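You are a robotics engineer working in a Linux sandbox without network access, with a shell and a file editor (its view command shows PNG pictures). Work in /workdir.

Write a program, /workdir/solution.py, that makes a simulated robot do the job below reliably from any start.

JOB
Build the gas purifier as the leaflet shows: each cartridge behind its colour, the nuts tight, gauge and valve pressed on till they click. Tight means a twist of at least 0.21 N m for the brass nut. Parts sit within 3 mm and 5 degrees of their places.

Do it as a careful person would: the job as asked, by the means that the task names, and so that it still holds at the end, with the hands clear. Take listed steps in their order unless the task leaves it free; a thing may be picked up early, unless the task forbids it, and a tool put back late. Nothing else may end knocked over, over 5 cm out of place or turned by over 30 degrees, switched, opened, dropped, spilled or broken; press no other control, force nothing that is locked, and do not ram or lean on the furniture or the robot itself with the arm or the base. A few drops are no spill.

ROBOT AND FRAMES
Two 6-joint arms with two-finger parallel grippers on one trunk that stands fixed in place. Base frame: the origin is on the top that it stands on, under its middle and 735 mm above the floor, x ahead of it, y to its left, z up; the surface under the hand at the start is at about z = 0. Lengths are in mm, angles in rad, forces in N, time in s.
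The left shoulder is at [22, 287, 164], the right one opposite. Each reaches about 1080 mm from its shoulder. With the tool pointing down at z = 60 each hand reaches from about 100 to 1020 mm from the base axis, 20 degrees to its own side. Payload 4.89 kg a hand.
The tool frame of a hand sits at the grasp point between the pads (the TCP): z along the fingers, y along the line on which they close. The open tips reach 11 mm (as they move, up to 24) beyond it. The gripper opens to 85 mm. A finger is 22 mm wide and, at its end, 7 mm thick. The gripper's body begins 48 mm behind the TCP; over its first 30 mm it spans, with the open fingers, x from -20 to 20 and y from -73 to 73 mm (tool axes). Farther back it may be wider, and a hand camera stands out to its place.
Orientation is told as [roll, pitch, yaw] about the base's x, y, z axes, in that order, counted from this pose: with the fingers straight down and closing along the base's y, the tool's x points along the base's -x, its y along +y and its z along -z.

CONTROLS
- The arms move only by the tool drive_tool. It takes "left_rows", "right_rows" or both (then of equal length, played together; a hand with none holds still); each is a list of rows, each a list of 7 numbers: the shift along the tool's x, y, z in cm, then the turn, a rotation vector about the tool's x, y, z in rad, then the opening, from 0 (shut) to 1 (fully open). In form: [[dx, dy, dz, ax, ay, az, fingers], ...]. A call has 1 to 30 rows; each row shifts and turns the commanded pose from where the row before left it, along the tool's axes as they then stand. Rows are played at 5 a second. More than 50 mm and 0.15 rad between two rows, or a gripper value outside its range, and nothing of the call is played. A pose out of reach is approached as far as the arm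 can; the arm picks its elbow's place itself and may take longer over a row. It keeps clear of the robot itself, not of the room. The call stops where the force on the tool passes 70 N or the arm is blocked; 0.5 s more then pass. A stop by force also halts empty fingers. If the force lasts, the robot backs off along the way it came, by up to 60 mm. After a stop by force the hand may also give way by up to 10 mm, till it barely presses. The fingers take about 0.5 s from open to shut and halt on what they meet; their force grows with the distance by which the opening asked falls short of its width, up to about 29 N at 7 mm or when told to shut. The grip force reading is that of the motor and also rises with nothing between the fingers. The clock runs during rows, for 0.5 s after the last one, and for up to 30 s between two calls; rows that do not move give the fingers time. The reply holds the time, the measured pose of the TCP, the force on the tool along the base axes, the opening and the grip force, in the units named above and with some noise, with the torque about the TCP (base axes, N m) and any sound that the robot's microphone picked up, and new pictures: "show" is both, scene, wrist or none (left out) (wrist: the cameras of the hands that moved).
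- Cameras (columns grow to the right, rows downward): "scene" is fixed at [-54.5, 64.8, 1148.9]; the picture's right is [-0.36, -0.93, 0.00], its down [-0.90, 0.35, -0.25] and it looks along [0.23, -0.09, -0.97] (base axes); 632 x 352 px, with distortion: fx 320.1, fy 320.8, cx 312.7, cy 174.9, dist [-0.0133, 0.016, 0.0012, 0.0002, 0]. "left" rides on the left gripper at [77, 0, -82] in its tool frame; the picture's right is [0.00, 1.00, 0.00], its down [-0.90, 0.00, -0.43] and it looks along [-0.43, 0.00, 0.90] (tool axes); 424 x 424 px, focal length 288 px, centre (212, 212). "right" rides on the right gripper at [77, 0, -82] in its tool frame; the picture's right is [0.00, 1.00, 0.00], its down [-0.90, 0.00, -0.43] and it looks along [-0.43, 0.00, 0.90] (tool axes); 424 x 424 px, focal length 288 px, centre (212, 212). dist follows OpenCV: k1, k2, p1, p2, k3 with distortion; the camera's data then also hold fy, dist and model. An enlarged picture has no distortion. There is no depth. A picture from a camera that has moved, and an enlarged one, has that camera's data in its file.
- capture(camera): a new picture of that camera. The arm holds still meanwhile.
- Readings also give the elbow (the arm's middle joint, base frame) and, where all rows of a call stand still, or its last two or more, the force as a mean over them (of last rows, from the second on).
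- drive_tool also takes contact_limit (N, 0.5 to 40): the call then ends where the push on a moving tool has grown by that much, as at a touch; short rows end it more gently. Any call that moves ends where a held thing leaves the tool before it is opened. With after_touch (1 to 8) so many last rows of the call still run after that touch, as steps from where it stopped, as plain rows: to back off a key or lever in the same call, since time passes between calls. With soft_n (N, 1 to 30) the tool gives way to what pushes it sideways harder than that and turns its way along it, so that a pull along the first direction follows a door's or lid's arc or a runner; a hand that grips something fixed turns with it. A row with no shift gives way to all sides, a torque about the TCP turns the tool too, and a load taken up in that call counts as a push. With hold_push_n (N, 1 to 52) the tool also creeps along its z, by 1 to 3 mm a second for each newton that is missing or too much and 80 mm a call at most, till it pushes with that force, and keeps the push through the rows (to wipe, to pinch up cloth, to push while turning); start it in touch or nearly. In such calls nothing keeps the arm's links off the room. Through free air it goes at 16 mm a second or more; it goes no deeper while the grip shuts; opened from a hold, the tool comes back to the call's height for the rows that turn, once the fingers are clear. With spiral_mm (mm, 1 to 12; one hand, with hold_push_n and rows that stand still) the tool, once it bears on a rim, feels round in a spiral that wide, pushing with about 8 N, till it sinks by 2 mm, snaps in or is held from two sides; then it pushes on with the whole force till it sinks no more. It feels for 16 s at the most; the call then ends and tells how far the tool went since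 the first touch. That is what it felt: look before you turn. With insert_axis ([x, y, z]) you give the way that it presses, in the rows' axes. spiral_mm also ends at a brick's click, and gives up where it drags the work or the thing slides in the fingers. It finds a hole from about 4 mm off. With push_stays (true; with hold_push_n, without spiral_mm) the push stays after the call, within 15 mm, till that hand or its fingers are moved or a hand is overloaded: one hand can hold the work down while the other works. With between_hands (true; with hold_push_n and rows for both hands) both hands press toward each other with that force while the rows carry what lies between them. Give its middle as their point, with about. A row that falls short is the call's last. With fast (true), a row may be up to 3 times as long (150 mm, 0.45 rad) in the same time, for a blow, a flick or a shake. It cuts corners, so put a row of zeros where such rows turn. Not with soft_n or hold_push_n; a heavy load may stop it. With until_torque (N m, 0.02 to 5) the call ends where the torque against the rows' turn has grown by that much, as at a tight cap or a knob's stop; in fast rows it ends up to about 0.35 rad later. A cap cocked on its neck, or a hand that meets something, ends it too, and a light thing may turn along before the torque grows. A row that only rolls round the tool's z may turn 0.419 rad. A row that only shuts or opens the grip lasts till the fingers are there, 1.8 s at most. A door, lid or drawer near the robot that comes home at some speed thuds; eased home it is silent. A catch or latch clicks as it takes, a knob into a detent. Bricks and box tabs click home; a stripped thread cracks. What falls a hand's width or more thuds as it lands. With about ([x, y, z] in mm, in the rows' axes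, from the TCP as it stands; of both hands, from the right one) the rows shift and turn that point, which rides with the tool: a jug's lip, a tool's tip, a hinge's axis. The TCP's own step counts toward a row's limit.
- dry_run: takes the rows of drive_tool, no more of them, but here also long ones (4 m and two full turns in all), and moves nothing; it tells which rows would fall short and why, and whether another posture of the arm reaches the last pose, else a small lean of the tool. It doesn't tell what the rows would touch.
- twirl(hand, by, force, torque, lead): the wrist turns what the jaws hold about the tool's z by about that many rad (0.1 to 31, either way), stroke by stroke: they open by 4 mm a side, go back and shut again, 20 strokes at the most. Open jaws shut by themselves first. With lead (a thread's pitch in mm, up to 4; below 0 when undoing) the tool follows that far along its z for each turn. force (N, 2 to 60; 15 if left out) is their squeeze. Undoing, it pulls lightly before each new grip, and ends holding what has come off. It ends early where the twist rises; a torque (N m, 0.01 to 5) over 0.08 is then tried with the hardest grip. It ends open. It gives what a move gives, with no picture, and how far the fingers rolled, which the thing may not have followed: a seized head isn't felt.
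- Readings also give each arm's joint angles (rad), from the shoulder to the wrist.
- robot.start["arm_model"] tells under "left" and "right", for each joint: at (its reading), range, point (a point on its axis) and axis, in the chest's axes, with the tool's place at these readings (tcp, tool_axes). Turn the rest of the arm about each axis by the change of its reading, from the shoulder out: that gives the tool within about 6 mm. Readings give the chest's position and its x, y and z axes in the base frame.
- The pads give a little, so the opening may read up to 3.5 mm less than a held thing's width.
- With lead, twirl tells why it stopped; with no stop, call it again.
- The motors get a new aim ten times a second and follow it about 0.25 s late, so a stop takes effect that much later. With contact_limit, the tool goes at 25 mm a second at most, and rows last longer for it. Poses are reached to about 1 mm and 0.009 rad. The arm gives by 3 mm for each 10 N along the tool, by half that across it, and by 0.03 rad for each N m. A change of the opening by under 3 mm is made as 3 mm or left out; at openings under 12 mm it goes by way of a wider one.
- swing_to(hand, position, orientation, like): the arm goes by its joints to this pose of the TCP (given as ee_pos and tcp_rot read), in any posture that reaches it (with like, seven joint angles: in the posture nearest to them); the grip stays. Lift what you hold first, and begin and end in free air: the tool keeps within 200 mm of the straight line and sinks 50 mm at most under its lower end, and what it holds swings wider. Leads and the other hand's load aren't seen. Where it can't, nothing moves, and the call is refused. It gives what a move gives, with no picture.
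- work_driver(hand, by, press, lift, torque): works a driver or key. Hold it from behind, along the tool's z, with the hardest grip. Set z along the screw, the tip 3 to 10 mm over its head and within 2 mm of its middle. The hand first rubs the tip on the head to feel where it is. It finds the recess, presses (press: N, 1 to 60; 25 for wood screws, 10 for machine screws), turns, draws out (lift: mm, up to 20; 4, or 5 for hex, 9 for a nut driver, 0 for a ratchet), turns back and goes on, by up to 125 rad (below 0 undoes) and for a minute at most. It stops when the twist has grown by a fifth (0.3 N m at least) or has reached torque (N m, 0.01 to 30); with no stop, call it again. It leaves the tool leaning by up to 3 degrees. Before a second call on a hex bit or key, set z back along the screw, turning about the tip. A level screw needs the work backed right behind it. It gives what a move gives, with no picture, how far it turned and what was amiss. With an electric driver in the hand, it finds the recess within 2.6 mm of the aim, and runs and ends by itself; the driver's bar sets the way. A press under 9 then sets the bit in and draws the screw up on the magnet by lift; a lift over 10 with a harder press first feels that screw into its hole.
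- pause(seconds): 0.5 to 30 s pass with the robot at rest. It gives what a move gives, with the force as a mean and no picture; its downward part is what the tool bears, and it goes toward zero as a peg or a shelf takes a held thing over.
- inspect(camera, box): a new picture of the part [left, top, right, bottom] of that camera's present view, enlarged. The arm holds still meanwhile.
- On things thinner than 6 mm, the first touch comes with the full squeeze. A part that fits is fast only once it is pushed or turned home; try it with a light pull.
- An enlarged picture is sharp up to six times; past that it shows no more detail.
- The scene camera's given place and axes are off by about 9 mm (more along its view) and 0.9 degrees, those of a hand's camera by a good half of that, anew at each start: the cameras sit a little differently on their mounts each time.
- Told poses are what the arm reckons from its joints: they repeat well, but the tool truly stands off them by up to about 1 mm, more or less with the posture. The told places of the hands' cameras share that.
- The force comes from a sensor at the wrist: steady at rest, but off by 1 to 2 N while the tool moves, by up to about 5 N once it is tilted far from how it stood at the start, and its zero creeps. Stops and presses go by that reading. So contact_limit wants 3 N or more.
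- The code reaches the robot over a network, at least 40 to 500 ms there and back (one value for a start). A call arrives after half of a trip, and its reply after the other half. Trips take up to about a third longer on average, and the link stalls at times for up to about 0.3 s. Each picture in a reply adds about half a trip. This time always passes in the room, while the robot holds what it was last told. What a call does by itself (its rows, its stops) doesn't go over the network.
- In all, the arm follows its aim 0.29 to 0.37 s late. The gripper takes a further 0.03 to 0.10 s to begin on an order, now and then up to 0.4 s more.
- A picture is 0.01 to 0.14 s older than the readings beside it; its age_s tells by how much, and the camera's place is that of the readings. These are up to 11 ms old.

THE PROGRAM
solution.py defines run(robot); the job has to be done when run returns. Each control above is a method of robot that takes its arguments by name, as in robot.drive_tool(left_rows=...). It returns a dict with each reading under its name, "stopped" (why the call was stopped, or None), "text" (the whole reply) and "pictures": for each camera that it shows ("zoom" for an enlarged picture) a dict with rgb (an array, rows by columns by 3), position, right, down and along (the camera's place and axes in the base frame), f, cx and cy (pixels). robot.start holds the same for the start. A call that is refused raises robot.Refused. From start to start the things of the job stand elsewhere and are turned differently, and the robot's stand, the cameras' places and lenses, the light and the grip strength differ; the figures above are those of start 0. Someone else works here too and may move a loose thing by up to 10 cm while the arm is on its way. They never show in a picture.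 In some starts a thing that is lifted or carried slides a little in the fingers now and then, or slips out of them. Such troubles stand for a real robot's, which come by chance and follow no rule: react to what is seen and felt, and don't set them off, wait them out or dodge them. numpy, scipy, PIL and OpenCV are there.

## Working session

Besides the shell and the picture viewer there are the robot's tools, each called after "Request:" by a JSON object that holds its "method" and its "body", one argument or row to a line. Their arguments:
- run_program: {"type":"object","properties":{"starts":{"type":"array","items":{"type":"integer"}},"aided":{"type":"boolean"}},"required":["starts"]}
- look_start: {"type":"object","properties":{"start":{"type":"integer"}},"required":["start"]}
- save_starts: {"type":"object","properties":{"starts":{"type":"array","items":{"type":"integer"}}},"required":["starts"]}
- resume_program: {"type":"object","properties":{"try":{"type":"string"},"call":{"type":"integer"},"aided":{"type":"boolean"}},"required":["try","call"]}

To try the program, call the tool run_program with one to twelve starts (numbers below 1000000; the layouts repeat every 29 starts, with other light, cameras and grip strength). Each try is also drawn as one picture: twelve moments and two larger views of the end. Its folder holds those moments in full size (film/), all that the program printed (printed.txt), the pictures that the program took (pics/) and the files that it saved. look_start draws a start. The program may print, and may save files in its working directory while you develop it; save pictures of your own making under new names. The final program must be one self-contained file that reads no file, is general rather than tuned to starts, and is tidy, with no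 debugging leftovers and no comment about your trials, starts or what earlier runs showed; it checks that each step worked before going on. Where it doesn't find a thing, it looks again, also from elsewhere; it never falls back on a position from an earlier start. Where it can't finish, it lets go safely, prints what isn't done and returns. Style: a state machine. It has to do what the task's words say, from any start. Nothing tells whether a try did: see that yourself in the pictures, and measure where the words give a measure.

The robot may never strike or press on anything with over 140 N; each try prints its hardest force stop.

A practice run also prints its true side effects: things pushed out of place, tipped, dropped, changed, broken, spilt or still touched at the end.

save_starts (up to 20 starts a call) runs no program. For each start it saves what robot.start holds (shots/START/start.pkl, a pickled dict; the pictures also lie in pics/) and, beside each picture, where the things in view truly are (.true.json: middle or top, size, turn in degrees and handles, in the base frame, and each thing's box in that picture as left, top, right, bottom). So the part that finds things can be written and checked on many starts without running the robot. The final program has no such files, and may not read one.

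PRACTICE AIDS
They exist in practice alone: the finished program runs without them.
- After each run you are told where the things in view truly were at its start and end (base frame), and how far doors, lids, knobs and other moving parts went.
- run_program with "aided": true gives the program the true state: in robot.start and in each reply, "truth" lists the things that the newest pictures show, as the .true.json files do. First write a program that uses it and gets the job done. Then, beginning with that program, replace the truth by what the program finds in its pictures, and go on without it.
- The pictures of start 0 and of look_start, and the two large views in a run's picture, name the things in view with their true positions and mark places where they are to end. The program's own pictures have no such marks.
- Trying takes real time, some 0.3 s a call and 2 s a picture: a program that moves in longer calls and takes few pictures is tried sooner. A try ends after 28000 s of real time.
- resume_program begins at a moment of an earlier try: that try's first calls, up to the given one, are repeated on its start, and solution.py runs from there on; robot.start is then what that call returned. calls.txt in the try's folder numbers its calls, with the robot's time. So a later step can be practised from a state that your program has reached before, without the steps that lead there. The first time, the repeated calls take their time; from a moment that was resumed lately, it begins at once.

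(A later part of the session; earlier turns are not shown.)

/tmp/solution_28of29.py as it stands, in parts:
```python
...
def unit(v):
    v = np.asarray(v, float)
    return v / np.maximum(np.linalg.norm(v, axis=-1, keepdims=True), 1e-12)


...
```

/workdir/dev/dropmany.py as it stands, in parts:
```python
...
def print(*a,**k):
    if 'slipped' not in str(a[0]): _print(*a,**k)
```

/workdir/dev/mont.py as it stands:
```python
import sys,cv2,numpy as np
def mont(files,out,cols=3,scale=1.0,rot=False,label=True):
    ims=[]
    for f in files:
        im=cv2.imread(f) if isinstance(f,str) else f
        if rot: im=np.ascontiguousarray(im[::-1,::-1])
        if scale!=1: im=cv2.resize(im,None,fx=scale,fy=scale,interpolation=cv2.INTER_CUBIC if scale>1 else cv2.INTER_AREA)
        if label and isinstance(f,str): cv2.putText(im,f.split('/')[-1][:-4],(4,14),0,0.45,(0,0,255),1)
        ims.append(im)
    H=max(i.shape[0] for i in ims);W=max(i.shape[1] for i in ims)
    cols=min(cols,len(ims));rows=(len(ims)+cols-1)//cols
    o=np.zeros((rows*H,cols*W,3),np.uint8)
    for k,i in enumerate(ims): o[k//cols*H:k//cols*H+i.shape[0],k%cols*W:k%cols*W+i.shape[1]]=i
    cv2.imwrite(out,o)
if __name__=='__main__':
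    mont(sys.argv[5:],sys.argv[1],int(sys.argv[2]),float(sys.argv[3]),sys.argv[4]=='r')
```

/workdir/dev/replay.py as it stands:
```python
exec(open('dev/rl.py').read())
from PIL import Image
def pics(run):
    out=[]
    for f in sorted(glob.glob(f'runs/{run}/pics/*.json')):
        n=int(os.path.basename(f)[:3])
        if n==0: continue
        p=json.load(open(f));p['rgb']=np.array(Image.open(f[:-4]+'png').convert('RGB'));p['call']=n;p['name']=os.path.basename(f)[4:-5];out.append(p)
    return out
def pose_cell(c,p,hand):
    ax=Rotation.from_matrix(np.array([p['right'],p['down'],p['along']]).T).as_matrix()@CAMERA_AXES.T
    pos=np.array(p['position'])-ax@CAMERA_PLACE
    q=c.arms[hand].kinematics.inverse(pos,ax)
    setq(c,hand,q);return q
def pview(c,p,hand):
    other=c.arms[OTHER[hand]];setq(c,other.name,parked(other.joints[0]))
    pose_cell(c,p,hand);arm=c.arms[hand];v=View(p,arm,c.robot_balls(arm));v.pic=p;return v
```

```bash
cd /workdir && cat src/e_motion.py; cat dev/rl.py; cat mk.sh
```

```text
# ---------------------------------------------------------------- moving

NO_LOAD = np.zeros((0, 4))
LINK_HULL = {"post": 6.0, "shoulder": 22.0, "upper": 28.0, "fore": 16.0, "wrist": 6.0, "hand": 0.0}
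JAW_HULL = 22.0
ROW_SHIFT, ROW_TURN, ROWS_PER_CALL = 45.0, 0.14, 30
TRAVEL_ROOM = 20.0
OVER_PARTS = 112.0
TOUCH = 5.0


def pose_line(position, axes, to_position, to_axes, count):
    """`count` poses on the straight way from one pose to another, the last included."""
    share = np.arange(1, count + 1)[:, None] / count
    return position + share * (to_position - position), axes @ turn(share * rotvec_of(axes.T @ to_axes))


def riding_balls(opening, held=None):
    """The hand, and what it holds, as balls in the tool frame."""
    return np.vstack([hand_balls(opening), NO_LOAD if held is None else held.balls()])


class Arm:
    """One arm: its latest readings, the part (in the tool frame) or the leaflet that it holds, and its moves."""

    def __init__(self, cell, name):
        self.cell, self.name = cell, name
        start = cell.robot.start
        self.kinematics = Kinematics(start["arm_model"][name], start["chest position"])
        self.asked_opening = FULL_OPENING
        self.held, self.hoist = None, None
        self.mount_error = np.zeros(6)
        self.turning_range = [-np.pi, np.pi]

    def reading(self, key):
        return np.array(self.cell.readings[f"{self.name}_{key}"], float)

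    @property
    def position(self):
        return self.reading("ee_pos")

    @property
    def axes(self):
        return Rotation.from_euler("xyz", self.reading("tcp_rot")).as_matrix() @ DOWN

    @property
    def joints(self):
        return self.reading("joint angles")[ARM_JOINTS]

    @property
    def opening(self):
        return float(np.clip(self.reading("opening"), 0, FULL_OPENING))

    def grips(self, kind):
        return -4.0 < self.opening - 2 * kind.radius < 2.0

    def grips_card(self):
        return 1.2 < self.opening < 6.0

    def carried(self):
        """The held part in the base frame."""
        return self.held.out_of(self.position, self.axes)

    def riding_balls(self):
        return riding_balls(self.opening, self.held or self.hoist)

    def hull(self, joints, riding):
        """The arm's groups of balls, grown to the size with which the links meet things."""
        groups = self.kinematics.balls(joints, riding)
        return {name: balls + [0, 0, 0, LINK_HULL[name]] for name, balls in groups.items()}

    def clearance(self, joints, riding=None, ignore=(), other_joints=None, floor=0.0):
        """Room left round the arm at each of these joint readings; below zero is a collision.

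        With no `floor`, the fingers and what they hold may come down to the table."""
        joints, riding = np.atleast_2d(joints), self.riding_balls() if riding is None else riding
        room = np.full(len(joints), -np.inf)
        valid = (joints[:, 0] > self.turning_range[0]) & (joints[:, 0] < self.turning_range[1])
        if not valid.any():
            return room
        groups = self.hull(joints[valid], riding)
        other = self.cell.arms[OTHER[self.name]]
        partner = other.hull(other.joints if other_joints is None else other_joints, other.riding_balls())
        things = MAST + FURNITURE + [Balls(np.vstack(list(partner.values())))] + self.cell.obstacles(ignore)
        post, upper, fore, wrist, hand = (groups[name] for name in ("post", "upper", "fore", "wrist", "hand"))
        trunk = np.concatenate([post, groups["shoulder"], upper[:, :10]], 1)
        low = np.concatenate([fore, wrist, hand[:, :BULKY_BALLS if floor is None else None]], 1)
        gaps = [least_gap(things, [upper[:, 3:], fore[:, :6], fore[:, 6:], wrist, hand[:, :4], hand[:, 4:]]),
                (low[..., 2] - low[..., 3]).min(1) - max(floor or 0.0, self.cell.floor)]
        # The robot knows these gaps exactly, so a few millimetres are as good as ample room.
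        for exact in (least_gap(things, [groups["shoulder"], upper[:, :3]]), mutual_gap(fore[:, 4:], post),
                      mutual_gap(np.concatenate([wrist, hand[:, :4], hand[:, HAND_BALLS:]], 1), trunk),
                      mutual_gap(hand[:, 4:HAND_BALLS], trunk) - JAW_HULL):
            gaps.append(5.0 * exact)
        room[valid] = np.min(gaps, 0)
        return room

    # -- planning

    def straight(self, joints, position, axes=None):
        """The joints along a straight move of the tool from where `joints` put it."""
        start, start_axes = self.kinematics.forward(joints)
        axes = start_axes if axes is None else axes
        count = max(np.linalg.norm(position - start) / 15, np.linalg.norm(rotvec_of(start_axes.T @ axes)) / 0.1)
        return self.kinematics.inverse(*pose_line(start, start_axes, position, axes, int(count) + 1))

    def sweep(self, joints, goal):
        count = int(np.abs((goal - joints) * [3.0, 2.5, 2.0, 1.2, 1.0, 0.6]).max() / 0.06) + 1
        return np.linspace(joints, goal, count + 1)[1:]

    def route_over(self, start, goal, height, via=None):
        """Up to `height`, across by the joints (by way of `via`), and down to the goal."""
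        ends = []
        for joints in (start, goal):
            position = self.kinematics.forward(joints)[0]
            rise = self.straight(joints, at_height(position, height)) if position[2] < height - 1 else NO_LOAD
            if np.isnan(rise).any():
                return None
            ends.append(np.array([joints, *rise]))
        stops = [ends[0][-1], ends[1][-1]] if via is None else [ends[0][-1], via, ends[1][-1]]
        legs = [ends[0][1:]] + [self.sweep(a, b) for a, b in zip(stops, stops[1:])] + [ends[1][-2::-1]]
        return [leg for leg in legs if len(leg)]

    def can_turn(self, start, goal, ignore):
        """Whether the shoulder, which nothing can lift, passes over everything as the first joint turns."""
        joints = np.linspace([start, 0, 0, 0, 0, 0], [goal, 0, 0, 0, 0, 0], 20)
        balls = self.hull(joints, NO_LOAD)["shoulder"]
        room = np.min([(thing.distance(balls[..., :3]) - balls[..., 3]).min(1)
                       for thing in FURNITURE + self.cell.obstacles(ignore)], 0)
        return room.min() > min(room[0] - 0.3, 0.0)

    def route(self, goal, start=None, **around):
        """The lowest way to the goal that passes over all loose parts with room to spare, or None.

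        It comes as legs of joint readings. Room may be short only while leaving or arriving."""
        start = self.joints if start is None else start
        if self.clearance(goal, **around)[0] < 0 or not self.can_turn(start[0], goal[0], around.get("ignore", ())):
            return None
        riding = around.get("riding", self.riding_balls())
        hang = max((riding[:, 3] - riding[:, :3] @ self.kinematics.forward(q)[1][2]).max() for q in (start, goal))
        crossings = [(OVER_PARTS + hang + more, None) for more in (0, 35, 70, 120, 190, 280, 380)] + [(0.0, None)]
        random = np.random.default_rng(0)
        for _ in range(40):
            via = (start + goal) / 2 + random.normal(0, [0.5, 0.35, 0.35, 0.0, 0.0, 0.5])
            via[3] = via[1] + via[2]
            inside = (via > self.kinematics.limits[:, 0] + 0.1) & (via < self.kinematics.limits[:, 1] - 0.1)
            if inside.all() and self.kinematics.forward(via)[0][2] > OVER_PARTS + hang:
                crossings.append((random.choice([0.0, 330.0, 420.0]), via))
        best, best_room, least = None, 3.0, min(self.clearance(start, **around)[0], 0.0)
        for height, via in crossings:
            legs = self.route_over(start, goal, height, via)
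            if legs is None:
                continue
            if self.clearance(np.vstack(legs)[3:-3:4], **around).min(initial=0.0) < least - 15:
                continue
            room = self.clearance(np.vstack([start, *legs]), **around)
            ends = np.minimum(np.maximum.accumulate(room), np.maximum.accumulate(room[::-1])[::-1])
            tightest = room[room < ends - 1.5].min(initial=np.inf)
            if tightest >= TRAVEL_ROOM:
                return legs
            if tightest > best_room:
                best, best_room = legs, tightest
        return best

    # -- driving

    def rows_through(self, positions, orientations):
        rows, position, axes = [], self.position, self.axes
        for to_position, to_axes in zip(positions, orientations):
            rows.append([*(axes.T @ (to_position - position) / 10), *rotvec_of(axes.T @ to_axes),
                         self.asked_opening / FULL_OPENING])
            position, axes = to_position, to_axes
        return np.array(rows).tolist()

    def play(self, rows, **options):
        """Plays rows; gives the reply of the last call, or of the one that was stopped."""
        for first in range(0, len(rows), ROWS_PER_CALL):
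            reply = self.cell.call("drive_tool", **{f"{self.name}_rows": rows[first:first + ROWS_PER_CALL]},
                                   **options)
            if self.held and self.asked_opening == 0 and not self.grips(self.held.kind):
                raise Trouble(f"the {self.held.kind.name} slipped out of the fingers")
            if reply["stopped"]:
                break
        return reply

    def follow(self, legs):
        positions, orientations = [self.position], [self.axes]
        for leg in legs:
            places, turns = self.kinematics.forward(leg)
            for k in range(len(leg)):
                if (k == len(leg) - 1 or np.linalg.norm(places[k + 1] - positions[-1]) > ROW_SHIFT
                        or np.linalg.norm(rotvec_of(orientations[-1].T @ turns[k + 1])) > ROW_TURN):
                    positions.append(places[k])
                    orientations.append(turns[k])
        return self.play(self.rows_through(positions[1:], orientations[1:]))

    def travel(self, goal):
        """Goes to these joint readings by a free way."""
        for _ in range(3):
            legs = self.route(goal)
            if legs is None:
                raise Trouble(f"the {self.name} arm finds no free way")
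            self.travel_by(legs)
            if np.abs(self.joints - goal).max() < 0.05:
                return
        raise Trouble(f"the {self.name} arm falls short of its aim")

    def travel_by(self, legs):
        start, stopped = self.joints, self.follow(legs)["stopped"]
        if stopped:
            self.back_off(np.vstack([start, *legs]), "upper arm" in stopped)
            raise Trouble(f"the {self.name} arm was stopped: {stopped}")

    def back_off(self, path, for_good):
        """Goes back a little along the path on which the arm was stopped; `for_good`, it never turns so far again."""
        stop = self.joints
        reached = int(np.abs(path - stop).max(1).argmin())
        self.follow([path[max(reached - 12, 0):reached + 1][::-1]])
        if for_good and abs(stop[0] - self.joints[0]) > 0.05:
            self.turning_range[int(stop[0] > self.joints[0])] = (stop[0] + self.joints[0]) / 2

    def move(self, position, axes=None, step=ROW_SHIFT, **options):
        """Moves the tool in a straight line, `step` mm a row at most."""
        axes = self.axes if axes is None else axes
        count = max(np.linalg.norm(position - self.position) / step,
                    np.linalg.norm(rotvec_of(self.axes.T @ axes)) / ROW_TURN)
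        return self.play(self.rows_through(*pose_line(self.position, self.axes, position, axes, int(count) + 1)),
                         **options)

    def settle(self, position, axes, point=np.zeros(3)):
        """Moves to a pose and corrects it until this point of the tool frame is on its mark."""
        for _ in range(4):
            self.go(position, axes)
            miss = np.linalg.norm(self.position + self.axes @ point - position - axes @ point)
            if miss < 0.6 and np.linalg.norm(rotvec_of(axes.T @ self.axes)) < 0.012:
                return

    def go(self, position, axes=None):
        """A straight move through free air."""
        stopped = self.move(position, axes, 30.0)["stopped"]
        if stopped or np.linalg.norm(self.position - position) > 5:
            raise Trouble(f"the {self.name} arm did not reach its aim: {stopped or 'it fell short'}")

    def feel(self, way, expected, beyond, step=1.5):
        """Moves along `way` until a touch, slowly near the `expected` distance; tells whether there was one."""
        gone = [step]
        while gone[-1] < expected + beyond:
            gone.append(gone[-1] + (5.0 if 10 < gone[-1] < expected - 15 else step))
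        gone[-1] = max(expected + beyond, 0.0)
        rows = self.rows_through([self.position + far * way for far in gone], [self.axes] * len(gone))
        return bool(self.play(rows, contact_limit=TOUCH)["stopped"])

    def push(self, force, **options):
        """Pushes straight down with this force; gives the reply."""
        return self.play(self.rows_through([self.position] * 10, [self.axes] * 10), hold_push_n=force, **options)

    def free_roll(self, most):
        """How far the tool can roll about its own z, up to `most`, which tells the way."""
        rolls = np.linspace(0, most, 9)
        joints = self.joints + rolls[1:, None] * np.eye(6)[5]
        free = (np.abs(joints[:, 5]) < self.kinematics.limits[5, 1] - 0.1) & (
            self.clearance(joints, hand_balls(self.opening), floor=None) > 0)
        return float(rolls[np.argmin(np.append(free, False))])

    def roll(self, angle, **options):
        count = int(abs(angle) / 0.2) + 1
        return self.play([[0.0] * 5 + [angle / count, self.asked_opening / FULL_OPENING]] * count, **options)

    def set_opening(self, opening):
        self.asked_opening = float(np.clip(opening, 0, FULL_OPENING))
        return self.play([[0.0] * 6 + [self.asked_opening / FULL_OPENING]])
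exec(open('dev/off.py').read())
KINDS={k.name:k for k in ALL_PARTS}
def rec(run): return pickle.load(open(f'runs/{run}/rec.pkl','rb'))
def restore(c,s,read=True):
    pp=lambda L:[Part(KINDS[n],f.copy(),a.copy()) for n,f,a in L]
    c.loose,c.fitted,c.lost=pp(s['loose']),pp(s['fitted']),pp(s['lost']);c.boards=[Board(**b) for b in s['boards']]
    c.manifold=Manifold(s['man'][0]);c.manifold.by_hand=s['man'][1]
    for h in HANDS: c.arms[h].mount_error=s['err'][h]
    c.work_places=[];c.surroundings=None;c.outposts=list(s.get('outposts',[]));c.widen_work_area(s['work']);c.bare_table=s['bare'].astype(float);c.floor=s['floor']
    if read: c.readings=s['read']
    return s['steps'] and [[Seat(KINDS[n],sp,d) for n,sp,d in st] for st in s['steps']]
def cell_at(R,k):
    r=FakeRobot.__new__(FakeRobot);r.start=R['start'];c=Cell(r,r.start);c.steps=restore(c,R['states'][k]);return c
def shot(R,k):
    p=dict(R['shots'][k]);p['rgb']=cv2.imdecode(p['rgb'],1)
    c=cell_at(R,max([i for i,s in enumerate(R['states']) if s['call']<p['call']] or [0]))
    c.arms[p['cam']].mount_error=p['err'];c.arms[p['cam']].held=p['held'] and Part(KINDS[p['held'][0]],*p['held'][1:]);v=fview(c,p)
    v.held=p['held'] and Part(KINDS[p['held'][0]],*p['held'][1:]).out_of(v.tool_place,v.tool_axes)
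    return c,v
def true_part(v,part):
    T=[t for t in v.pic['truth'] or [] if part.kind.name.split()[-1] in t['name'] and 'centre' in t]
    return min(T,key=lambda t:np.linalg.norm(np.array(t['centre'])-part.middle),default=None)
def show(v,part=None,k=1.4):
    if part is None: return draw(v,np.zeros((0,3)),k=k)
    F=frame_of(part.axis);e=part_edges(part.kind,(v.place-part.foot)@F)
    return draw(v,part.foot+e.points@F.T,k=k)
#!/bin/sh
cd /workdir && cat src/*.py dev/rec.py dev/$1.py > solution.py && python3 -m py_compile solution.py
```

```bash
cd /workdir && cat dev/off.py | head -70; ls runs/*/rec.pkl | tail -30; cat > /tmp/t446.py <<'E'
exec(open('dev/replay.py').read())
P={p['call']:p for p in pics('050_start446')}
A=[];b=[]
for n,uv in ((565,(440/300*1,)),):pass
for n,(u,v) in {565:(138,163),567:(143,153),569:(163,168)}.items():
    p=P[n];H,W=p['rgb'].shape[:2];u*=W/300;v*=H/300
    d=unit(np.array(p['along'])+np.array(p['right'])*(u-p['cx'])/p['f']+np.array(p['down'])*(v-p['cy'])/p['f'])
    M=np.eye(3)-np.outer(d,d);A.append(M);b.append(M@np.array(p['position']))
x=np.linalg.lstsq(np.vstack(A),np.hstack(b),rcond=None)[0];print(x)
E
python3 /tmp/t446.py; ls shots | head -50
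```

```text
import pickle,json,sys,glob,time,os
sys.path.insert(0,'dev')
from mont import mont
for f in sorted(glob.glob('src/*.py')): exec(compile(open(f).read(),f,'exec'))
class FakeRobot:
    Refused=KeyError
    def __init__(s,n=0): s.start=pickle.load(open(f'shots/{n}/start.pkl','rb'))
def fcell(n=0):
    c=(lambda r:Cell(r,r.start))(FakeRobot(n));c.floor=0;return c
def fview(c,p):
    c.readings=p['read'];arm=c.arms[p['cam']]
    v=View(p,arm,c.robot_balls(arm));v.tag=p['tag'];v.pic=p;return v
def setq(c,h,q,opening=85):
    a=c.arms[h];p,ax=a.kinematics.forward(np.array(q,float));r=dict(c.readings)
    r[h+'_joint angles']=[q[0],q[1],0,*q[2:]];r[h+'_ee_pos']=p;r[h+'_tcp_rot']=Rotation.from_matrix(ax@DOWN).as_euler('xyz');r[h+'_opening']=opening;c.readings=r
def draw(view,pts,col=(0,0,255),im=None,k=2):
    if im is None:
        im=cv2.resize(np.clip(view.rgb[:,:,::-1]*np.where(view.open,1,.6)[...,None]+np.where(view.open,0,1)[...,None]*np.array([0,40,0]),0,255).astype(np.uint8),None,fx=k,fy=k,interpolation=cv2.INTER_CUBIC)
    for u in view.project(pts):
        if np.abs(u).max()<5000: cv2.circle(im,tuple(np.round(((u+.5)*k-.5)*8).astype(int)),7,col,-1,cv2.LINE_AA,3)
    return im
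runs/041_start242/rec.pkl
runs/041_start244/rec.pkl
runs/041_start250/rec.pkl
runs/041_start255/rec.pkl
runs/041_start256/rec.pkl
runs/041_start284/rec.pkl
runs/042_start226/rec.pkl
runs/042_start229/rec.pkl
runs/042_start230/rec.pkl
runs/042_start231/rec.pkl
runs/042_start233/rec.pkl
runs/042_start234/rec.pkl
runs/042_start235/rec.pkl
runs/042_start284/rec.pkl
runs/042_start313/rec.pkl
runs/042_start342/rec.pkl
runs/043_start226/rec.pkl
runs/043_start236/rec.pkl
runs/043_start237/rec.pkl
runs/043_start238/rec.pkl
runs/043_start240/rec.pkl
runs/043_start241/rec.pkl
runs/043_start243/rec.pkl
runs/043_start284/rec.pkl
runs/043_start313/rec.pkl
runs/043_start342/rec.pkl
runs/047_start419/rec.pkl
runs/048_start402/rec.pkl
runs/048_start419/rec.pkl
runs/048_start427/rec.pkl
[  -2.11297202 -354.33141408   19.90944088]
0
1
10
1000
11
12
123456
13
14
15
16
17
18
19
2
20
21
22
23
24
25
26
27
28
29
3
30
4
5
52
56
6
7
8
81
9
```

```bash
cd /workdir && cat src/f_cell.py
```

```text
# ---------------------------------------------------------------- the work cell

PICTURE_SIZE, FOCAL = 424, 288.0
OVER_LEAFLETS = 280.0
PARKING_ANGLES = (0.55, 0.0, -0.55, 0.3, -0.3, -1.1, -1.6, 1.1)


def high_pose(inward, lean=0.0, sway=0.0):
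    """Joints that hold the hand high over the table, with the arm turned `inward`."""
    return np.array([inward, 0.0, 1.05, 1.05 + lean, np.pi / 2 - sway, 0.0])


def parked(inward):
    """Joints that hold the whole arm up and out of the other one's way."""
    return np.array([inward, 0.0, 0.5, 0.5, np.pi / 2, 0.0])


def reclined(inward):
    """The same with the upper arm leaning back and the hand outward, so that the other hand can come close."""
    return np.array([inward, -0.35, 0.7, 0.35, np.pi / 2 + 0.9, 0.0])


class Cell:
    """The robot and what is known of the things round it."""

    def __init__(self, robot, readings):
        self.robot, self.readings = robot, readings
        self.arms = {hand: Arm(self, hand) for hand in HANDS}
        self.floor = OVER_LEAFLETS
        self.manifold, self.boards = None, []
        self.loose, self.fitted, self.lost, self.look_alikes = [], [], [], []
        self.work_places, self.outposts, self.surroundings = [], [], None
        self.bare_table = None
        self.random = np.random.default_rng(1)

    def call(self, control, **arguments):
        try:
            reply = getattr(self.robot, control)(**arguments)
        except self.robot.Refused as refusal:
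            raise Trouble(f"{control} was refused: {refusal}") from refusal
        if "left_ee_pos" in reply:
            self.readings = reply
        return reply

    def free_arms(self):
        """The arms that hold no leaflet up, the right one first."""
        return [arm for arm in (self.arms["right"], self.arms["left"]) if arm.hoist is None]

    def standing_boards(self):
        aloft = [arm.hoist.board for arm in self.arms.values() if arm.hoist]
        return [board for board in self.boards if board not in aloft]

    def fixed(self):
        return self.standing_boards() + ([] if self.manifold is None else self.manifold.solids) + self.fitted

    def obstacles(self, ignore=()):
        things = self.fixed() + self.loose + self.lost + self.look_alikes + [self.surroundings]
        return [thing for thing in things if thing is not None and thing not in ignore]

    @contextmanager
    def supposing(self, part, moved=None):
        """For a moment, takes it that the part were moved there, or gone."""
        loose = self.loose
        self.loose = [other for other in loose if other is not part] + ([moved] if moved else [])
        try:
            yield
        finally:
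            self.loose = loose

    def missing(self):
        """The kinds of the parts whose places are not known."""
        kinds = list(ALL_PARTS)
        for part in self.loose + self.fitted:
            kinds.remove(part.kind)
        return kinds

    def lose(self, part):
        """Notes that a part is not where it was; its last place is still kept clear."""
        self.loose = [other for other in self.loose if other is not part]
        self.lost.append(part)

    def add_found(self, part):
        alike = [other for other in self.lost if other.kind is part.kind]
        if alike:
            self.lost.remove(min(alike, key=lambda other: flat_distance(other.middle, part.middle)))
        self.loose.append(part)
        self.widen_work_area([part.middle])

    def recheck(self, view):
        """Gives up the loose parts that this view would show well, but does not."""
        for part in list(self.loose):
            usable = view.without(in_front_of(view, part, self.fixed() + self.loose))
            _, score, shown = best_shift(view, usable, part, 8)
            in_sight = min(shown, likeness_in(view, usable, part, NO_SHIFT)[1][0]) > 0.5
            if in_sight and score < NO_LIKENESS and fit_resting(view, usable, part, 8)[0] is None:
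                self.lose(part)

    def sight_missing(self, views, dismissed, grid, least):
        return sight_parts(views, self.missing(), self.loose + self.look_alikes + dismissed, self.fixed(), grid, least)

    def widen_work_area(self, places):
        """Lets the hands come down round these places, but not on the way to one that lies far out."""
        for place in places:
            far_out = self.surroundings and self.surroundings.distance(place) < 0
            (self.outposts if far_out else self.work_places).append(place)
        feet = [arm.kinematics.foot for arm in self.arms.values()]
        self.surroundings = Surroundings(self.work_places, feet, self.outposts)

    def map_bare_table(self, views):
        """Notes, for each place on the table, how far it is from anything that is not bare table."""
        bare, seen = 0.0, 0.3
        for view in views:
            pixels = view.project(WORK_GRID)
            usable = view.sample(view.without(self.fixed() + self.loose), pixels)
            bare, seen = bare + usable * view.sample(view.colour("table"), pixels), seen + usable
        known = np.any([part.distance(WORK_GRID) < 25 for part in self.loose] + [bare > 0.6 * seen], 0)
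        self.bare_table = GRID_STEP * ndimage.distance_transform_edt(known)

    # -- looking

    def look(self, arm, points=None):
        """A new view from this hand, enlarged round `points` if they are given."""
        if points is None:
            picture = self.call("capture", camera=arm.name)["pictures"][arm.name]
        else:
            local = ((points - arm.position) @ arm.axes - CAMERA_PLACE) @ CAMERA_AXES
            pixels = np.clip(PICTURE_SIZE / 2 + FOCAL * local[:, :2] / np.maximum(local[:, 2:], 20), 0, PICTURE_SIZE)
            half = int(np.clip(np.ptp(pixels, axis=0).max() / 2 + 24, 36, PICTURE_SIZE / 2))
            x, y = np.clip((pixels.min(0) + pixels.max(0)) / 2, half, PICTURE_SIZE - half).astype(int).tolist()
            picture = self.call("inspect", camera=arm.name, box=[x - half, y - half, x + half, y + half])
            picture = picture["pictures"]["zoom"]
        return View(picture, arm, self.robot_balls(arm))

    def robot_balls(self, arm):
        """All of the robot that may show in this hand's pictures; only fingers can hide a held part."""
        own, other = (a.kinematics.balls(a.joints, hand_balls(a.opening)) for a in (arm, self.arms[OTHER[arm.name]]))
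        fingers = own.pop("hand") + [0, 0, 0, 1.0]
        rest = NO_LOAD if arm.held else np.vstack([*own.values(), *other.values(), MAST_BALLS])
        return np.vstack([fingers, rest + [0, 0, 0, 7.0]])

    def vantages(self, arm, target, distances, earlier, front=None):
        """Joints from which the camera has a free sight of `target`, the least like the earlier views first.

        The camera stays over the work area; with `front`, on that side of the target."""
        count, draw = 500, self.random.uniform
        axes = np.array([tool_axes(*pair) for pair in zip(draw(-np.pi, np.pi, count), draw(-0.8, 0.6, count))])
        aims = unit(np.column_stack([draw(-0.15, 0.15, count), draw(-0.3, 0.0, count), np.ones(count)]))
        sights = np.einsum("nij,nj->ni", axes, aims @ CAMERA_AXES.T)
        ranges = draw(*distances, count)
        cameras = target - ranges[:, None] * sights
        joints = arm.kinematics.inverse(cameras - axes @ CAMERA_PLACE, axes)
        if front is not None:
            joints[sights @ front > -0.45] = np.nan
        joints[self.surroundings.distance(cameras * [1, 1, 0]) < -100] = np.nan
        free = arm.clearance(joints, floor=OVER_PARTS) > 15
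        joints, axes, sights, ranges = joints[free], axes[free], sights[free], ranges[free]
        if not len(joints):
            return joints
        steps = np.arange(20, max(distances[0], 270), 10)
        lines = target - steps[:, None] * sights[:, None]
        own, other = arm.kinematics.balls(joints, NO_LOAD), self.arms[OTHER[arm.name]]
        links = np.concatenate([own["post"], own["shoulder"], own["upper"]], 1)
        things = [thing for thing in self.fixed() + self.loose + MAST if thing.distance(target) > 0]
        things.append(Balls(np.vstack(list(other.kinematics.balls(other.joints, NO_LOAD).values()))))
        gaps = np.minimum(np.min([thing.distance(lines) for thing in things], 0) + 15,
                          (np.linalg.norm(lines[:, :, None] - links[:, None, :, :3], axis=-1)
                           - links[:, None, :, 3]).min(2))
        novelty = np.ones(len(joints))
        for view in earlier:
            if view.arm is arm:
                novelty = np.minimum(novelty, np.linalg.norm(sights - unit(target - view.place), axis=1)
                                     + 0.3 * np.linalg.norm(axes[..., 1] - view.tool_axes[:, 1], axis=1)
                                     + np.maximum(np.linalg.norm(target - view.place) - distances[1], 0) / 300)
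        merit = (novelty + 0.04 * np.minimum(gaps.min(1), 25) - ranges / 1000
                 - 0.03 * np.abs(joints - arm.joints).max(1))
        order = np.argsort(-merit)
        return joints[order[gaps.min(1)[order] > 15]]

    def go_to_see(self, arm, target, distances, earlier, front=None):
        """Brings the hand's camera to a new place from which `target` shows; False if there is none."""
        self.park(self.arms[OTHER[arm.name]])
        for joints in self.vantages(arm, target, distances, earlier, front)[:3]:
            if arm.route(joints) is not None:
                arm.travel(joints)
                return True
        return False

    def reach(self, arm, joints):
        """Takes the arm to these joints, with the other one parked to let it; False if it cannot."""
        other = self.arms[OTHER[arm.name]]
        for parking in self.parkings(other):
            if arm.route(joints, other_joints=parking) is not None:
                self.park(other, parking)
                arm.travel(joints)
                return True
        return False

    def parkings(self, arm, posture=parked):
        """The parked postures that the arm can get to, the nearest first."""
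        now = arm.joints[0]
        if arm.hoist:
            yield arm.hoist.aloft
            return
        for joints in [posture(now)] + [posture(angle) for angle in PARKING_ANGLES if abs(angle - now) > 0.1]:
            if np.abs(arm.joints - joints).max() < 0.05 or arm.route(joints) is not None:
                yield joints

    def park(self, arm, joints=None):
        if joints is None:
            joints = next(chain(self.parkings(arm), self.parkings(arm, reclined)), None)
        if joints is None:
            raise Trouble(f"the {arm.name} arm cannot get out of the way")
        if np.abs(arm.joints - joints).max() > 0.05:
            arm.travel(joints)
```

```bash
cd /workdir && cat runs/050_start443/printed.txt; head -230 runs/050_start443/calls.txt | awk '{printf "%s:%s:%s  ",$1,$2,substr($4,1,3)} END{print ""}' | fold -w 220
```

```text
search: the right arm falls short of its aim
search: the right arm falls short of its aim
search: the right arm falls short of its aim
search: the right arm falls short of its aim
search: the right arm falls short of its aim
The purifier is built.
1:1.7:dri  2:1.8:cap  3:3.4:dri  4:3.5:cap  5:5.3:dri  6:5.4:cap  7:7.7:dri  8:9.8:dri  9:9.8:cap  10:11.6:dri  11:11.7:cap  12:13.5:dri  13:13.6:cap  14:15.8:dri  15:25.4:dri  16:25.5:cap  17:27.1:dri  18:27.2:cap  19:2
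9.4:dri  20:29.5:cap  21:31.3:dri  22:31.4:cap  23:33.0:dri  24:33.1:cap  25:34.5:dri  26:34.6:cap  27:38.6:dri  28:38.7:cap  29:54.3:dri  30:56.0:dri  31:56.1:cap  32:57.8:dri  33:57.9:cap  34:59.7:dri  35:59.8:cap  36:
61.6:dri  37:61.7:cap  38:63.7:dri  39:63.8:cap  40:95.5:dri  41:100.7:dri  42:100.8:cap  43:105.3:dri  44:105.5:cap  45:107.9:dri  46:108.0:ins  47:110.7:dri  48:110.8:ins  49:114.8:dri  50:114.9:cap  51:119.0:dri  52:1
19.1:cap  53:122.4:dri  54:122.5:cap  55:125.5:dri  56:125.6:ins  57:129.9:dri  58:130.1:ins  59:133.0:dri  60:133.1:ins  61:140.1:dri  62:141.0:dri  63:141.1:cap  64:144.8:dri  65:146.1:dri  66:147.3:dri  67:149.4:dri  
68:150.7:dri  69:152.0:dri  70:153.9:dri  71:155.2:dri  72:156.5:dri  73:158.7:dri  74:159.6:dri  75:160.9:dri  76:161.8:dri  77:163.1:dri  78:163.9:dri  79:165.6:dri  80:166.5:dri  81:167.9:dri  82:168.8:dri  83:170.2:d
ri  84:171.0:dri  85:172.2:dri  86:173.1:dri  87:179.8:dri  88:184.3:dri  89:184.4:cap  90:195.0:dri  91:197.1:dri  92:197.2:cap  93:207.6:dri  94:213.4:dri  95:213.8:cap  96:221.0:dri  97:221.1:cap  98:224.8:dri  99:224
.9:cap  100:228.0:dri  101:228.1:cap  102:233.8:dri  103:233.9:ins  104:237.6:dri  105:237.7:ins  106:241.4:dri  107:241.5:ins  108:246.9:dri  109:247.0:cap  110:248.6:dri  111:248.7:ins  112:254.0:dri  113:254.1:ins  11
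4:263.1:dri  115:263.1:cap  116:272.0:dri  117:274.3:dri  118:274.4:cap  119:282.0:dri  120:282.1:cap  121:288.4:dri  122:288.5:cap  123:297.2:dri  124:299.3:dri  125:299.4:cap  126:307.1:dri  127:307.1:cap  128:316.1:dr
i  129:317.8:dri  130:317.9:cap  131:326.8:dri  132:328.9:dri  133:329.0:cap  134:338.7:dri  135:338.8:cap  136:343.9:dri  137:343.9:cap  138:348.8:dri  139:348.9:cap  140:356.1:dri  141:359.8:dri  142:359.9:cap  143:365
.9:dri  144:366.0:cap  145:375.3:dri  146:378.6:dri  147:378.7:cap  148:388.6:dri  149:393.4:dri  150:393.5:cap  151:402.8:dri  152:405.5:dri  153:405.6:cap  154:415.4:dri  155:417.2:dri  156:417.3:cap  157:427.3:dri  15
8:428.1:dri  159:434.9:dri  160:436.6:dri  161:436.6:cap  162:443.3:dri  163:443.4:cap  164:449.1:dri  165:450.8:dri  166:450.9:cap  167:452.5:dri  168:452.6:cap  169:454.4:dri  170:454.5:cap  171:456.7:dri  172:458.4:dr
i  173:458.5:cap  174:460.2:dri  175:460.3:cap  176:462.1:dri  177:462.2:cap  178:464.4:dri  179:473.4:dri  180:473.5:cap  181:474.5:dri  182:474.6:cap  183:476.8:dri  184:476.9:cap  185:478.5:dri  186:478.6:cap  187:480
.6:dri  188:480.6:cap  189:482.5:dri  190:482.6:cap  191:486.8:dri  192:486.9:cap  193:502.1:dri  194:504.9:dri  195:504.9:cap  196:506.6:dri  197:506.6:cap  198:508.9:dri  199:509.0:cap  200:510.8:dri  201:510.9:cap  20
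2:512.7:dri  203:512.8:cap  204:544.5:dri  205:549.7:dri  206:549.8:cap  207:554.0:dri  208:554.1:cap  209:558.1:dri  210:558.2:cap  211:561.1:dri  212:561.2:cap  213:565.5:dri  214:565.5:cap  215:573.1:dri  216:573.2:ca
p  217:582.7:dri  218:584.4:dri  219:584.5:cap  220:593.7:dri  221:593.8:cap  222:600.9:dri  223:601.0:cap  224:607.7:dri  225:607.9:cap  226:617.8:dri  227:619.8:dri  228:619.9:cap  229:629.3:dri  230:632.6:dri  
```

View /workdir/runs/050_start443/film.png

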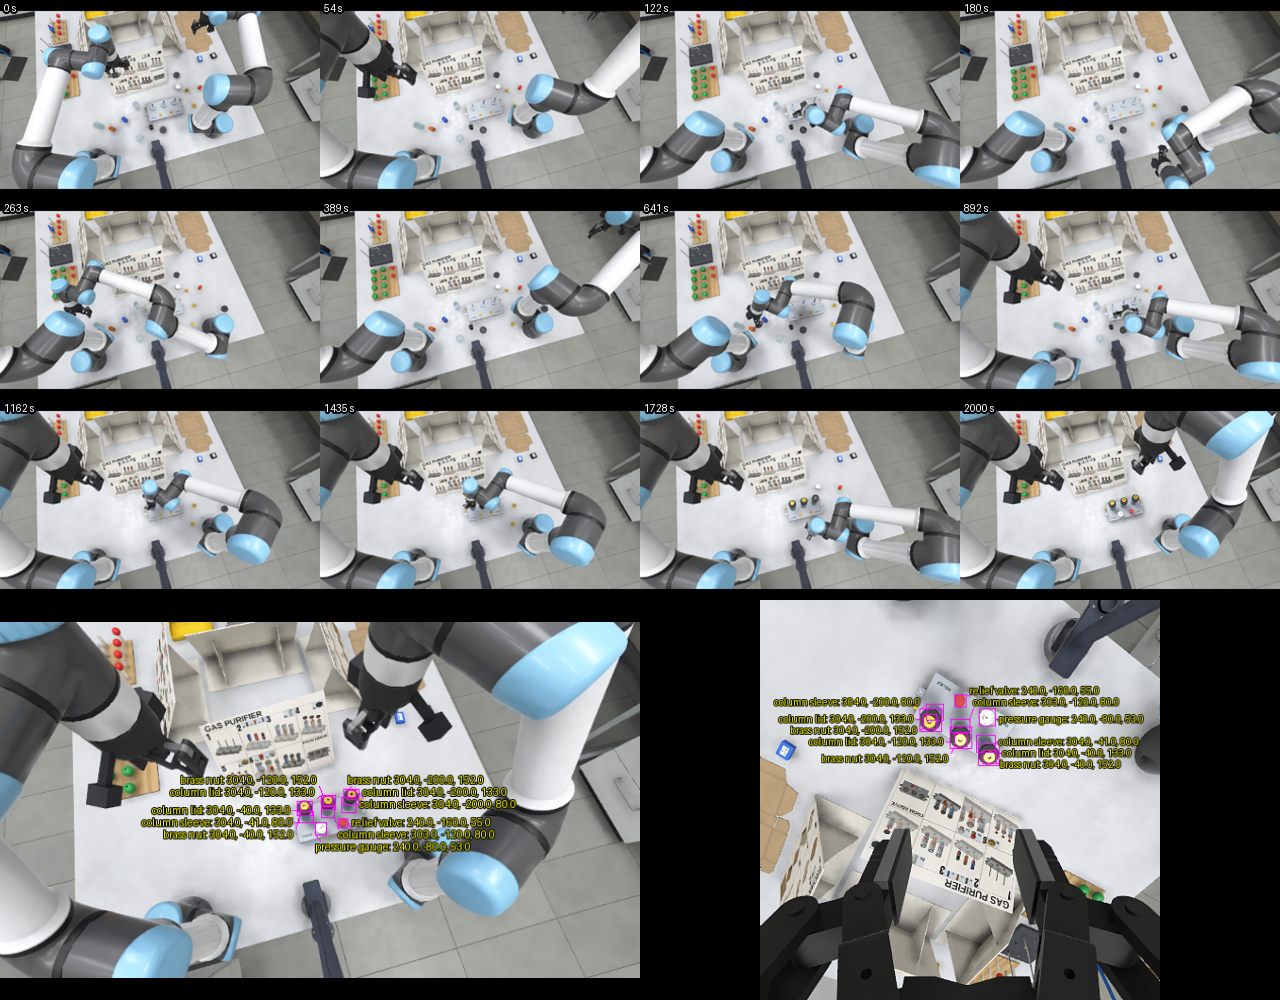

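```bash
cd /workdir && cat src/d4_finding.py; cat dev/phantom.py | head -40
```

```text
# ---------------------------------------------------------------- finding parts

GRID_STEP = 4.0
WIDE_GRID = np.moveaxis(np.mgrid[-100:1060:GRID_STEP, -1280:1280:GRID_STEP, 0:1], 0, -1)[:, :, 0]
WORK_GRID = WIDE_GRID[:, np.abs(WIDE_GRID[0, :, 1] + GRID_STEP / 2) < 760]
NO_SHIFT = np.zeros((1, 3))
GOOD_LIKENESS, FAINT_LIKENESS, NO_LIKENESS = 0.5, 0.27, 0.1


def likeness_in(view, usable, part, shifts):
    """How like the part each shifted place looks, from -1 to 1, and how much of it shows."""
    sight = part.middle - view.place
    if sight @ view.axes[:, 2] < 0.55 * np.linalg.norm(sight):
        return np.zeros(len(shifts)), np.zeros(len(shifts))
    spacing = max(part.kind.radius / 5, 3.0)
    half = int(np.hypot(part.kind.radius, part.kind.height / 2) / spacing) + 5
    steps = np.arange(-half, half + 1) * spacing
    first, second = across(unit(sight))
    screen = part.middle + steps[:, None, None] * first + steps[None, :, None] * second
    colours = part.colours_along(view.place, screen.reshape(-1, 3) - view.place).reshape(screen.shape[:2])
    inside = colours != ""
    off = ndimage.distance_transform_edt(~inside)
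    round_it = (off > 1.5) & (off < 3.2)
    colours[round_it] = "table"
    if not part.upright:
        inside &= ~np.isin(colours, ("steel", "dial"))
    agreeing, shown = np.zeros((2, 2, len(shifts)))
    for colour in np.unique(colours[inside | round_it]):
        pixels = view.project(screen[colours == colour] + shifts[:, None])
        weights = view.sample(usable, pixels)
        agreeing[int(colour == "table")] += dot(weights, view.sample(view.colour(colour), pixels))
        shown[int(colour == "table")] += weights.sum(1)
    share = shown[0] / max(inside.sum(), 1) * shown[1] / round_it.sum()
    return (agreeing / np.maximum(shown, 1e-6)).sum(0) - 1, share / max(view.pixel_size(part.middle), 1.0)


def likeness(masked_views, part, shifts=NO_SHIFT):
    scores, weights = np.moveaxis([likeness_in(view, usable, part, shifts) for view, usable in masked_views], 1, 0)
    return (scores * weights).sum(0) / (weights.sum(0) + 0.15)


def colour_spots(masked_views, colour, points, count):
    """The points of a level grid where the views agree most on a patch of this colour."""
    total, weight = 0.0, 0.3
    for view, usable in masked_views:
        pixels = view.project(points)
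        seen = view.sample(usable, pixels)
        found = seen * view.sample(view.colour(colour), pixels)
        near, wide = (cv2.blur(found, (n, n)) / (cv2.blur(seen, (n, n)) + 1e-3) for n in (5, 25))
        total, weight = total + seen * (near - wide), weight + seen
    evidence = cv2.GaussianBlur(total / weight, (0, 0), 1.0)
    peaks = (evidence == ndimage.maximum_filter(evidence, 9)) & (evidence > 0.12)
    return points[peaks][np.argsort(-evidence[peaks])[:count]]


def settle_on(masked_views, kind, spot, axis, level=0.0):
    """The part at rest with this axis where it is most like the views, near a `spot` of its colour; and how like."""
    part = Part.resting(kind, spot, axis, level)
    part.foot = part.foot + (spot - part.mark) * [1, 1, 0]
    steps = np.array([[x, y, 0.0] for x in range(-2, 3) for y in range(-2, 3)])
    for size in (kind.height / 12, kind.height / 24, 1.5):
        scores = likeness(masked_views, part, size * steps)
        part.foot = part.foot + size * steps[scores.argmax()]
        if scores.max() < 0.15:
            break
    return part, scores.max()


def rests_of(kind):
    """The ways a part can rest: groups of axes, each with a handicap for being unusual."""
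    yaws = np.arange(0, np.pi if kind.ends_alike else 2 * np.pi, np.pi / 8)
    unusual = 0.3 if kind is GAUGE else 0.1
    lying = [([np.cos(pitch) * heading(yaw) + np.sin(pitch) * UP for yaw in yaws], 0.0 if kind is VALVE else unusual)
             for pitch in kind.pitches]
    return [([UP], 0.0)] + lying + ([] if kind.ends_alike else [([-UP], unusual)])


def sight_parts(views, kinds, known, fixed, grid=WORK_GRID, least=GOOD_LIKENESS):
    """Finds as many of these kinds of part as the views show on the grid, clear of the `known` parts."""
    masked_views = [(view, view.without(fixed + known)) for view in views]
    guesses = []
    for kind in dict.fromkeys(kinds):
        for axes, handicap in rests_of(kind):
            sample, face = Part.resting(kind, np.zeros(3), axes[0]), kind.drums[-1].face
            colour, z = (face, kind.height) if face and sample.upright else (kind.marker.colour, sample.mark[2])
            for spot in colour_spots(masked_views, colour, grid + z * UP, kinds.count(kind) + 9):
                shown = [likeness_in(*pair, Part.resting(kind, spot, axes[0]), NO_SHIFT)[1][0] for pair in masked_views]
                best_views = [masked_views[k] for k in np.argsort(shown)[-5:]]
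                part, score = max((settle_on(best_views, kind, spot, axis) for axis in axes), key=itemgetter(1))
                guesses.append((score - handicap, part))
    found, wanted = [], list(kinds)
    for score, part in sorted(guesses, key=lambda guess: -guess[0]):
        core = np.array([part.at(part.kind.height * share) for share in (0.2, 0.5, 0.8)])
        free = all(thing.distance(core).min() > 0.5 * part.kind.radius for thing in fixed + known + found)
        if score > least and free and part.kind in wanted:
            wanted.remove(part.kind)
            found.append(part)
    return found


def perches_at(masked_views, kind, spot, things):
    """How a part near this spot of its colour may rest on the block or lean among the things: the likeliest first."""
    rises = np.linspace(0 if kind.ends_alike else -1, 1, 90)
    axes = [np.sqrt(1 - rise ** 2) * heading(2.4 * k) + rise * UP for k, rise in enumerate(rises)]
    perches = [settle_on(masked_views, kind, spot, axis, level) for axis in axes for level in (0.0, BLOCK_TOP)
               if abs(Part.resting(kind, spot, axis, level).mark[2] - spot[2]) < 18]
    return sorted(((part, score) for part, score in perches
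                   if min(thing.distance(part.corners()).min() for thing in things) > -9), key=lambda perch: -perch[1])


def sight_perched(views, kind, manifold, others):
    """The likeliest parts of this kind that the views show on the block or against it."""
    masked_views = [(view, view.without(manifold.fittings + others)) for view in views]
    grid = manifold.point(np.moveaxis(np.mgrid[-170:120:GRID_STEP, -220:220:GRID_STEP, 0:1], 0, -1)[:, :, 0])
    spots = [spot for z in (20, 45, 70) for spot in colour_spots(masked_views, kind.marker.colour, grid + z * UP, 3)]
    things, found = manifold.solids + others, []
    perches = [perch for spot in spots for perch in perches_at(masked_views, kind, spot, things)[:1]]
    for part, score in sorted(perches, key=lambda perch: -perch[1]):
        if score > FAINT_LIKENESS and all(thing.distance(part.middle) > 3 for thing in things + found):
            found.append(part)
    return found[:2]


# ---------------------------------------------------------------- measuring parts

GOOD_EDGES, PLAIN_EDGES = 0.35, 0.8
# The collar of an upturned nut shows only faintly against the nut's own brass; its edges count for more.
FAINT_COLLAR = 1.28


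def frame_of(axis):
    return np.column_stack([*across(axis), axis])


def in_front_of(view, part, things):
    """Those of the things that hide some of the part."""
    starts = part.corners()[::2, None]
    lines = starts + np.linspace(0.02, 1, 40)[:, None] ** 2 * (view.place - starts)
    return [thing for thing in things if thing is not part
            and thing.distance(lines).min() < min(thing.distance(starts).min() - 1, 0)]


def best_shift(view, usable, part, within):
    """The level shift that makes the part most like the view, that likeness, and how much shows there."""
    steps = np.arange(-within, within + 1, 2.0)
    shifts = np.array([[x, y, 0.0] for x in steps for y in steps])
    scores, shown = likeness_in(view, usable, part, shifts)
    best = np.argmax(scores * shown / (shown + 0.15) - 0.002 * np.linalg.norm(shifts, axis=1))
    return shifts[best], scores[best], shown[best]


def fit_part(masked_views, kind, pose_of, spread):
    """The part whose edges fit best as `pose_of` varies from zero, and the share of them that agree."""
    start = np.zeros(len(spread))
    first_axis = pose_of(start)[1]

    def frame(values):
        foot, axis = pose_of(values)
        return foot, turn_between(first_axis, axis) @ frame_of(first_axis)

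    pixel_size = np.mean([view.pixel_size(pose_of(start)[0]) for view, _ in masked_views])
    reaches = np.maximum(np.geomspace(3.0, 0.9, 5) / pixel_size, np.linspace(3, 2, 5))
    values, share = fit_pose(masked_views, lambda eye: part_edges(kind, eye), frame, start, np.array(spread), reaches)
    return Part(kind, *pose_of(values)), share


def fit_resting(view, usable, part, within, more_starts=6):
    """The best fit of the part as it rests within that distance of where it was, or None; and its merit."""
    shift, score, shown = best_shift(view, usable, part, within)
    best, best_share = None, max(GOOD_EDGES, 0.55 - score / 2)
    for start in [shift, np.zeros(3)] + [shift + 3.5 * heading(k * np.pi / 3) for k in range(more_starts)]:
        def pose_of(values):
            axis = yawed(values[2]) @ part.axis
            return part.middle + start + [*values[:2], 0.0] - axis * part.kind.height / 2, axis

        found, share = fit_part([(view, usable)], part.kind, pose_of, [5.0, 5.0, 0.3])
        if share > best_share and shown > 0.1:
            best, best_share = found, 1.1 * share
    return best, best_share


def fit_each_rest(view, usable, guess):
    """For each way that the part can rest, the best fit near the guess, or None, and its merit."""
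    for axes, _ in rests_of(guess.kind):
        spot = view.on_level(view.project(guess.mark), Part.resting(guess.kind, guess.mark, axes[0]).mark[2])
        parts = [settle_on([(view, usable)], guess.kind, (spot + guess.mark) / 2, axis) for axis in axes]
        likeliest, most = max(parts, key=itemgetter(1))
        fits = [fit_resting(view, usable, part, 8, 0) for part, score in parts if score >= most - 0.2]
        fits.append(fit_resting(view, usable, max(fits, key=itemgetter(1))[0] or likeliest, 8))
        part, merit = max((fit for fit in fits if fit[0]), key=itemgetter(1), default=(None, 0.0))
        yield part, merit * (FAINT_COLLAR if guess.kind is NUT and axes[0][2] == -1 else 1.0)


def identify(views, guess, others):
    """The part near the guess as two of these close views agree that it rests, or None."""
    sightings = [fit_each_rest(view, view.without(in_front_of(view, guess, others)), guess) for view in views]
    best, best_merit = None, 0.0
    for fits in zip(*sightings):
        fits = sorted((fit for fit in fits if fit[0]), key=itemgetter(1), reverse=True)
        merits = [merit for part, merit in fits if np.linalg.norm(part.middle - fits[0][0].middle) < 7]
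        if len(merits) > 1 and sum(merits) > best_merit:
            best, best_merit = fits[0][0], sum(merits)
    return best


def fit_freely(masked_views, part):
    """The part in whatever pose near this one its edges fit best, and the share of them that agree."""
    def pose_of(values):
        axis = turn(values[3:] @ np.array(across(part.axis))) @ part.axis
        return part.middle + values[:3] - axis * part.kind.height / 2, axis

    return fit_part(masked_views, part.kind, pose_of, [5.0, 5.0, 5.0, 0.3, 0.3])


def identify_perched(views, guess, others):
    """The part near the guess as these close views together show it, however it leans, or None."""
    masked_views = [(view, view.without(in_front_of(view, guess, others))) for view in views]
    fits = [(guess, 0.0)] + perches_at(masked_views, guess.kind, guess.mark, others)[:12]
    for count in (13, 4, 2):
        fits = sorted((fit_freely(masked_views, part) for part, _ in fits[:count]), key=lambda fit: -fit[1])
    part, share = fits[0]
    if share < GOOD_EDGES or likeness(masked_views, part)[0] < FAINT_LIKENESS:
        return None
    axis = part.axis if part.lying else np.sign(part.axis[2]) * UP
    return Part(part.kind, part.middle - axis * part.kind.height / 2, axis)


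def measure_resting(view, part, others, within):
    """The part as a view from near by shows it within that distance of where it was, or None.

    An enlarged view also tells if it rests in another way than was thought."""
    usable = view.without(in_front_of(view, part, others))
    found, merit = fit_resting(view, usable, part, within)
    if found and merit < PLAIN_EDGES and view.focal > 1.5 * FOCAL:
        return max([(found, 1.3 * merit), *fit_each_rest(view, usable, part)], key=itemgetter(1))[0]
    return found


def measure_seated(view, part, others):
    """The part as the view shows it on its rod or port, higher or lower than it should be, or None."""
    usable = view.without(in_front_of(view, part, others))
    rises = np.arange(-4, 19, 1.0)
    scores = likeness_in(view, usable, part, rises[:, None] * UP)[0]
    best, best_share = None, GOOD_EDGES
    for rise in {0.0, rises[scores.argmax()]}:
        found, share = fit_part([(view, usable)], part.kind, lambda v: (part.at(rise) + v, UP), [0.15, 0.15, 5.0])
        if share > best_share:
            best, best_share = found, share
    return best


class Grip:
    """A held part and its edges just as they showed when it was taken, in the tool frame."""

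    def __init__(self, view, held):
        self.held, frame = held, frame_of(held.axis)
        model = part_edges(held.kind, ((view.place - view.tool_place) @ view.tool_axes - held.foot) @ frame)
        model = Edges(held.foot + model.points @ frame.T, model.tangents @ frame.T, model.outward @ frame.T,
                      model.inside)
        sighting = sight_edges(view, model, view.tool_place, view.tool_axes, 1.3 / view.pixel_size(view.tool_place))
        self.edges = sighting.edges
        depths = (view.tool_place + self.edges.points @ view.tool_axes.T - view.place) @ view.axes[:, 2:]
        self.edges.points = (view.place + depths * view.rays(sighting.pixels) - view.tool_place) @ view.tool_axes

    def measure(self, view):
        """The part as it lies between the pads now, having slid down or swung, or None."""
        down, pivot = unit(-UP @ view.tool_axes * [1, 0, 1]), self.held.at(self.held.kind.band.mean())

        def motion(values):
            swing = turn([0.0, values[2], 0.0])
            return pivot - swing @ pivot + values[0] * down + values[1] * np.cross(down, [0.0, 1.0, 0.0]), swing

        def pose_of(values):
            shift, swing = motion(values)
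            return view.tool_place + view.tool_axes @ shift, view.tool_axes @ swing

        reaches = np.maximum(np.geomspace(1.6, 0.3, 5) / view.pixel_size(view.tool_place), 2.0)
        sight = unit(view.tool_place + view.tool_axes @ pivot - view.place)
        plainness = min(2.5 * (1 - sight[2] ** 2), 1.0) + 0.02
        best, best_merit = None, 0.0
        for slid, swung in product(np.arange(-3.0, 25.0, 3.0), (0.0, -0.12, 0.12)):
            values, share = fit_pose([(view, view.open)], lambda eye: self.edges, pose_of, np.array([slid, 0.0, swung]),
                                     np.array([3.0 * plainness, 0.15, 0.02]), reaches)
            merit = share / (1 + 0.3 * step_up(abs(values[0]), 1, 3) + 0.4 * step_up(abs(values[2]), 0.03, 0.08))
            if share > GOOD_EDGES and merit > best_merit:
                best, best_merit = self.held.out_of(*motion(values)), merit
        return best
_ts=Job.take_stock;_fb=find_boards;INJECT=[None]
def find_boards(points,known):
    B=_fb(points,known)
    if INJECT[0] is not None: B=B+[Board(INJECT[0].point([-118,120,0])*[1,1,0],INJECT[0].yaw+0.04,214.0)]
    return B
def _take(j,kinds):
    INJECT[0]=j.cell.manifold if kinds is ALL_PARTS and j.restarts_left==MOST_RESTARTS else None
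    _ts(j,kinds);INJECT[0]=None
Job.take_stock=_take
```

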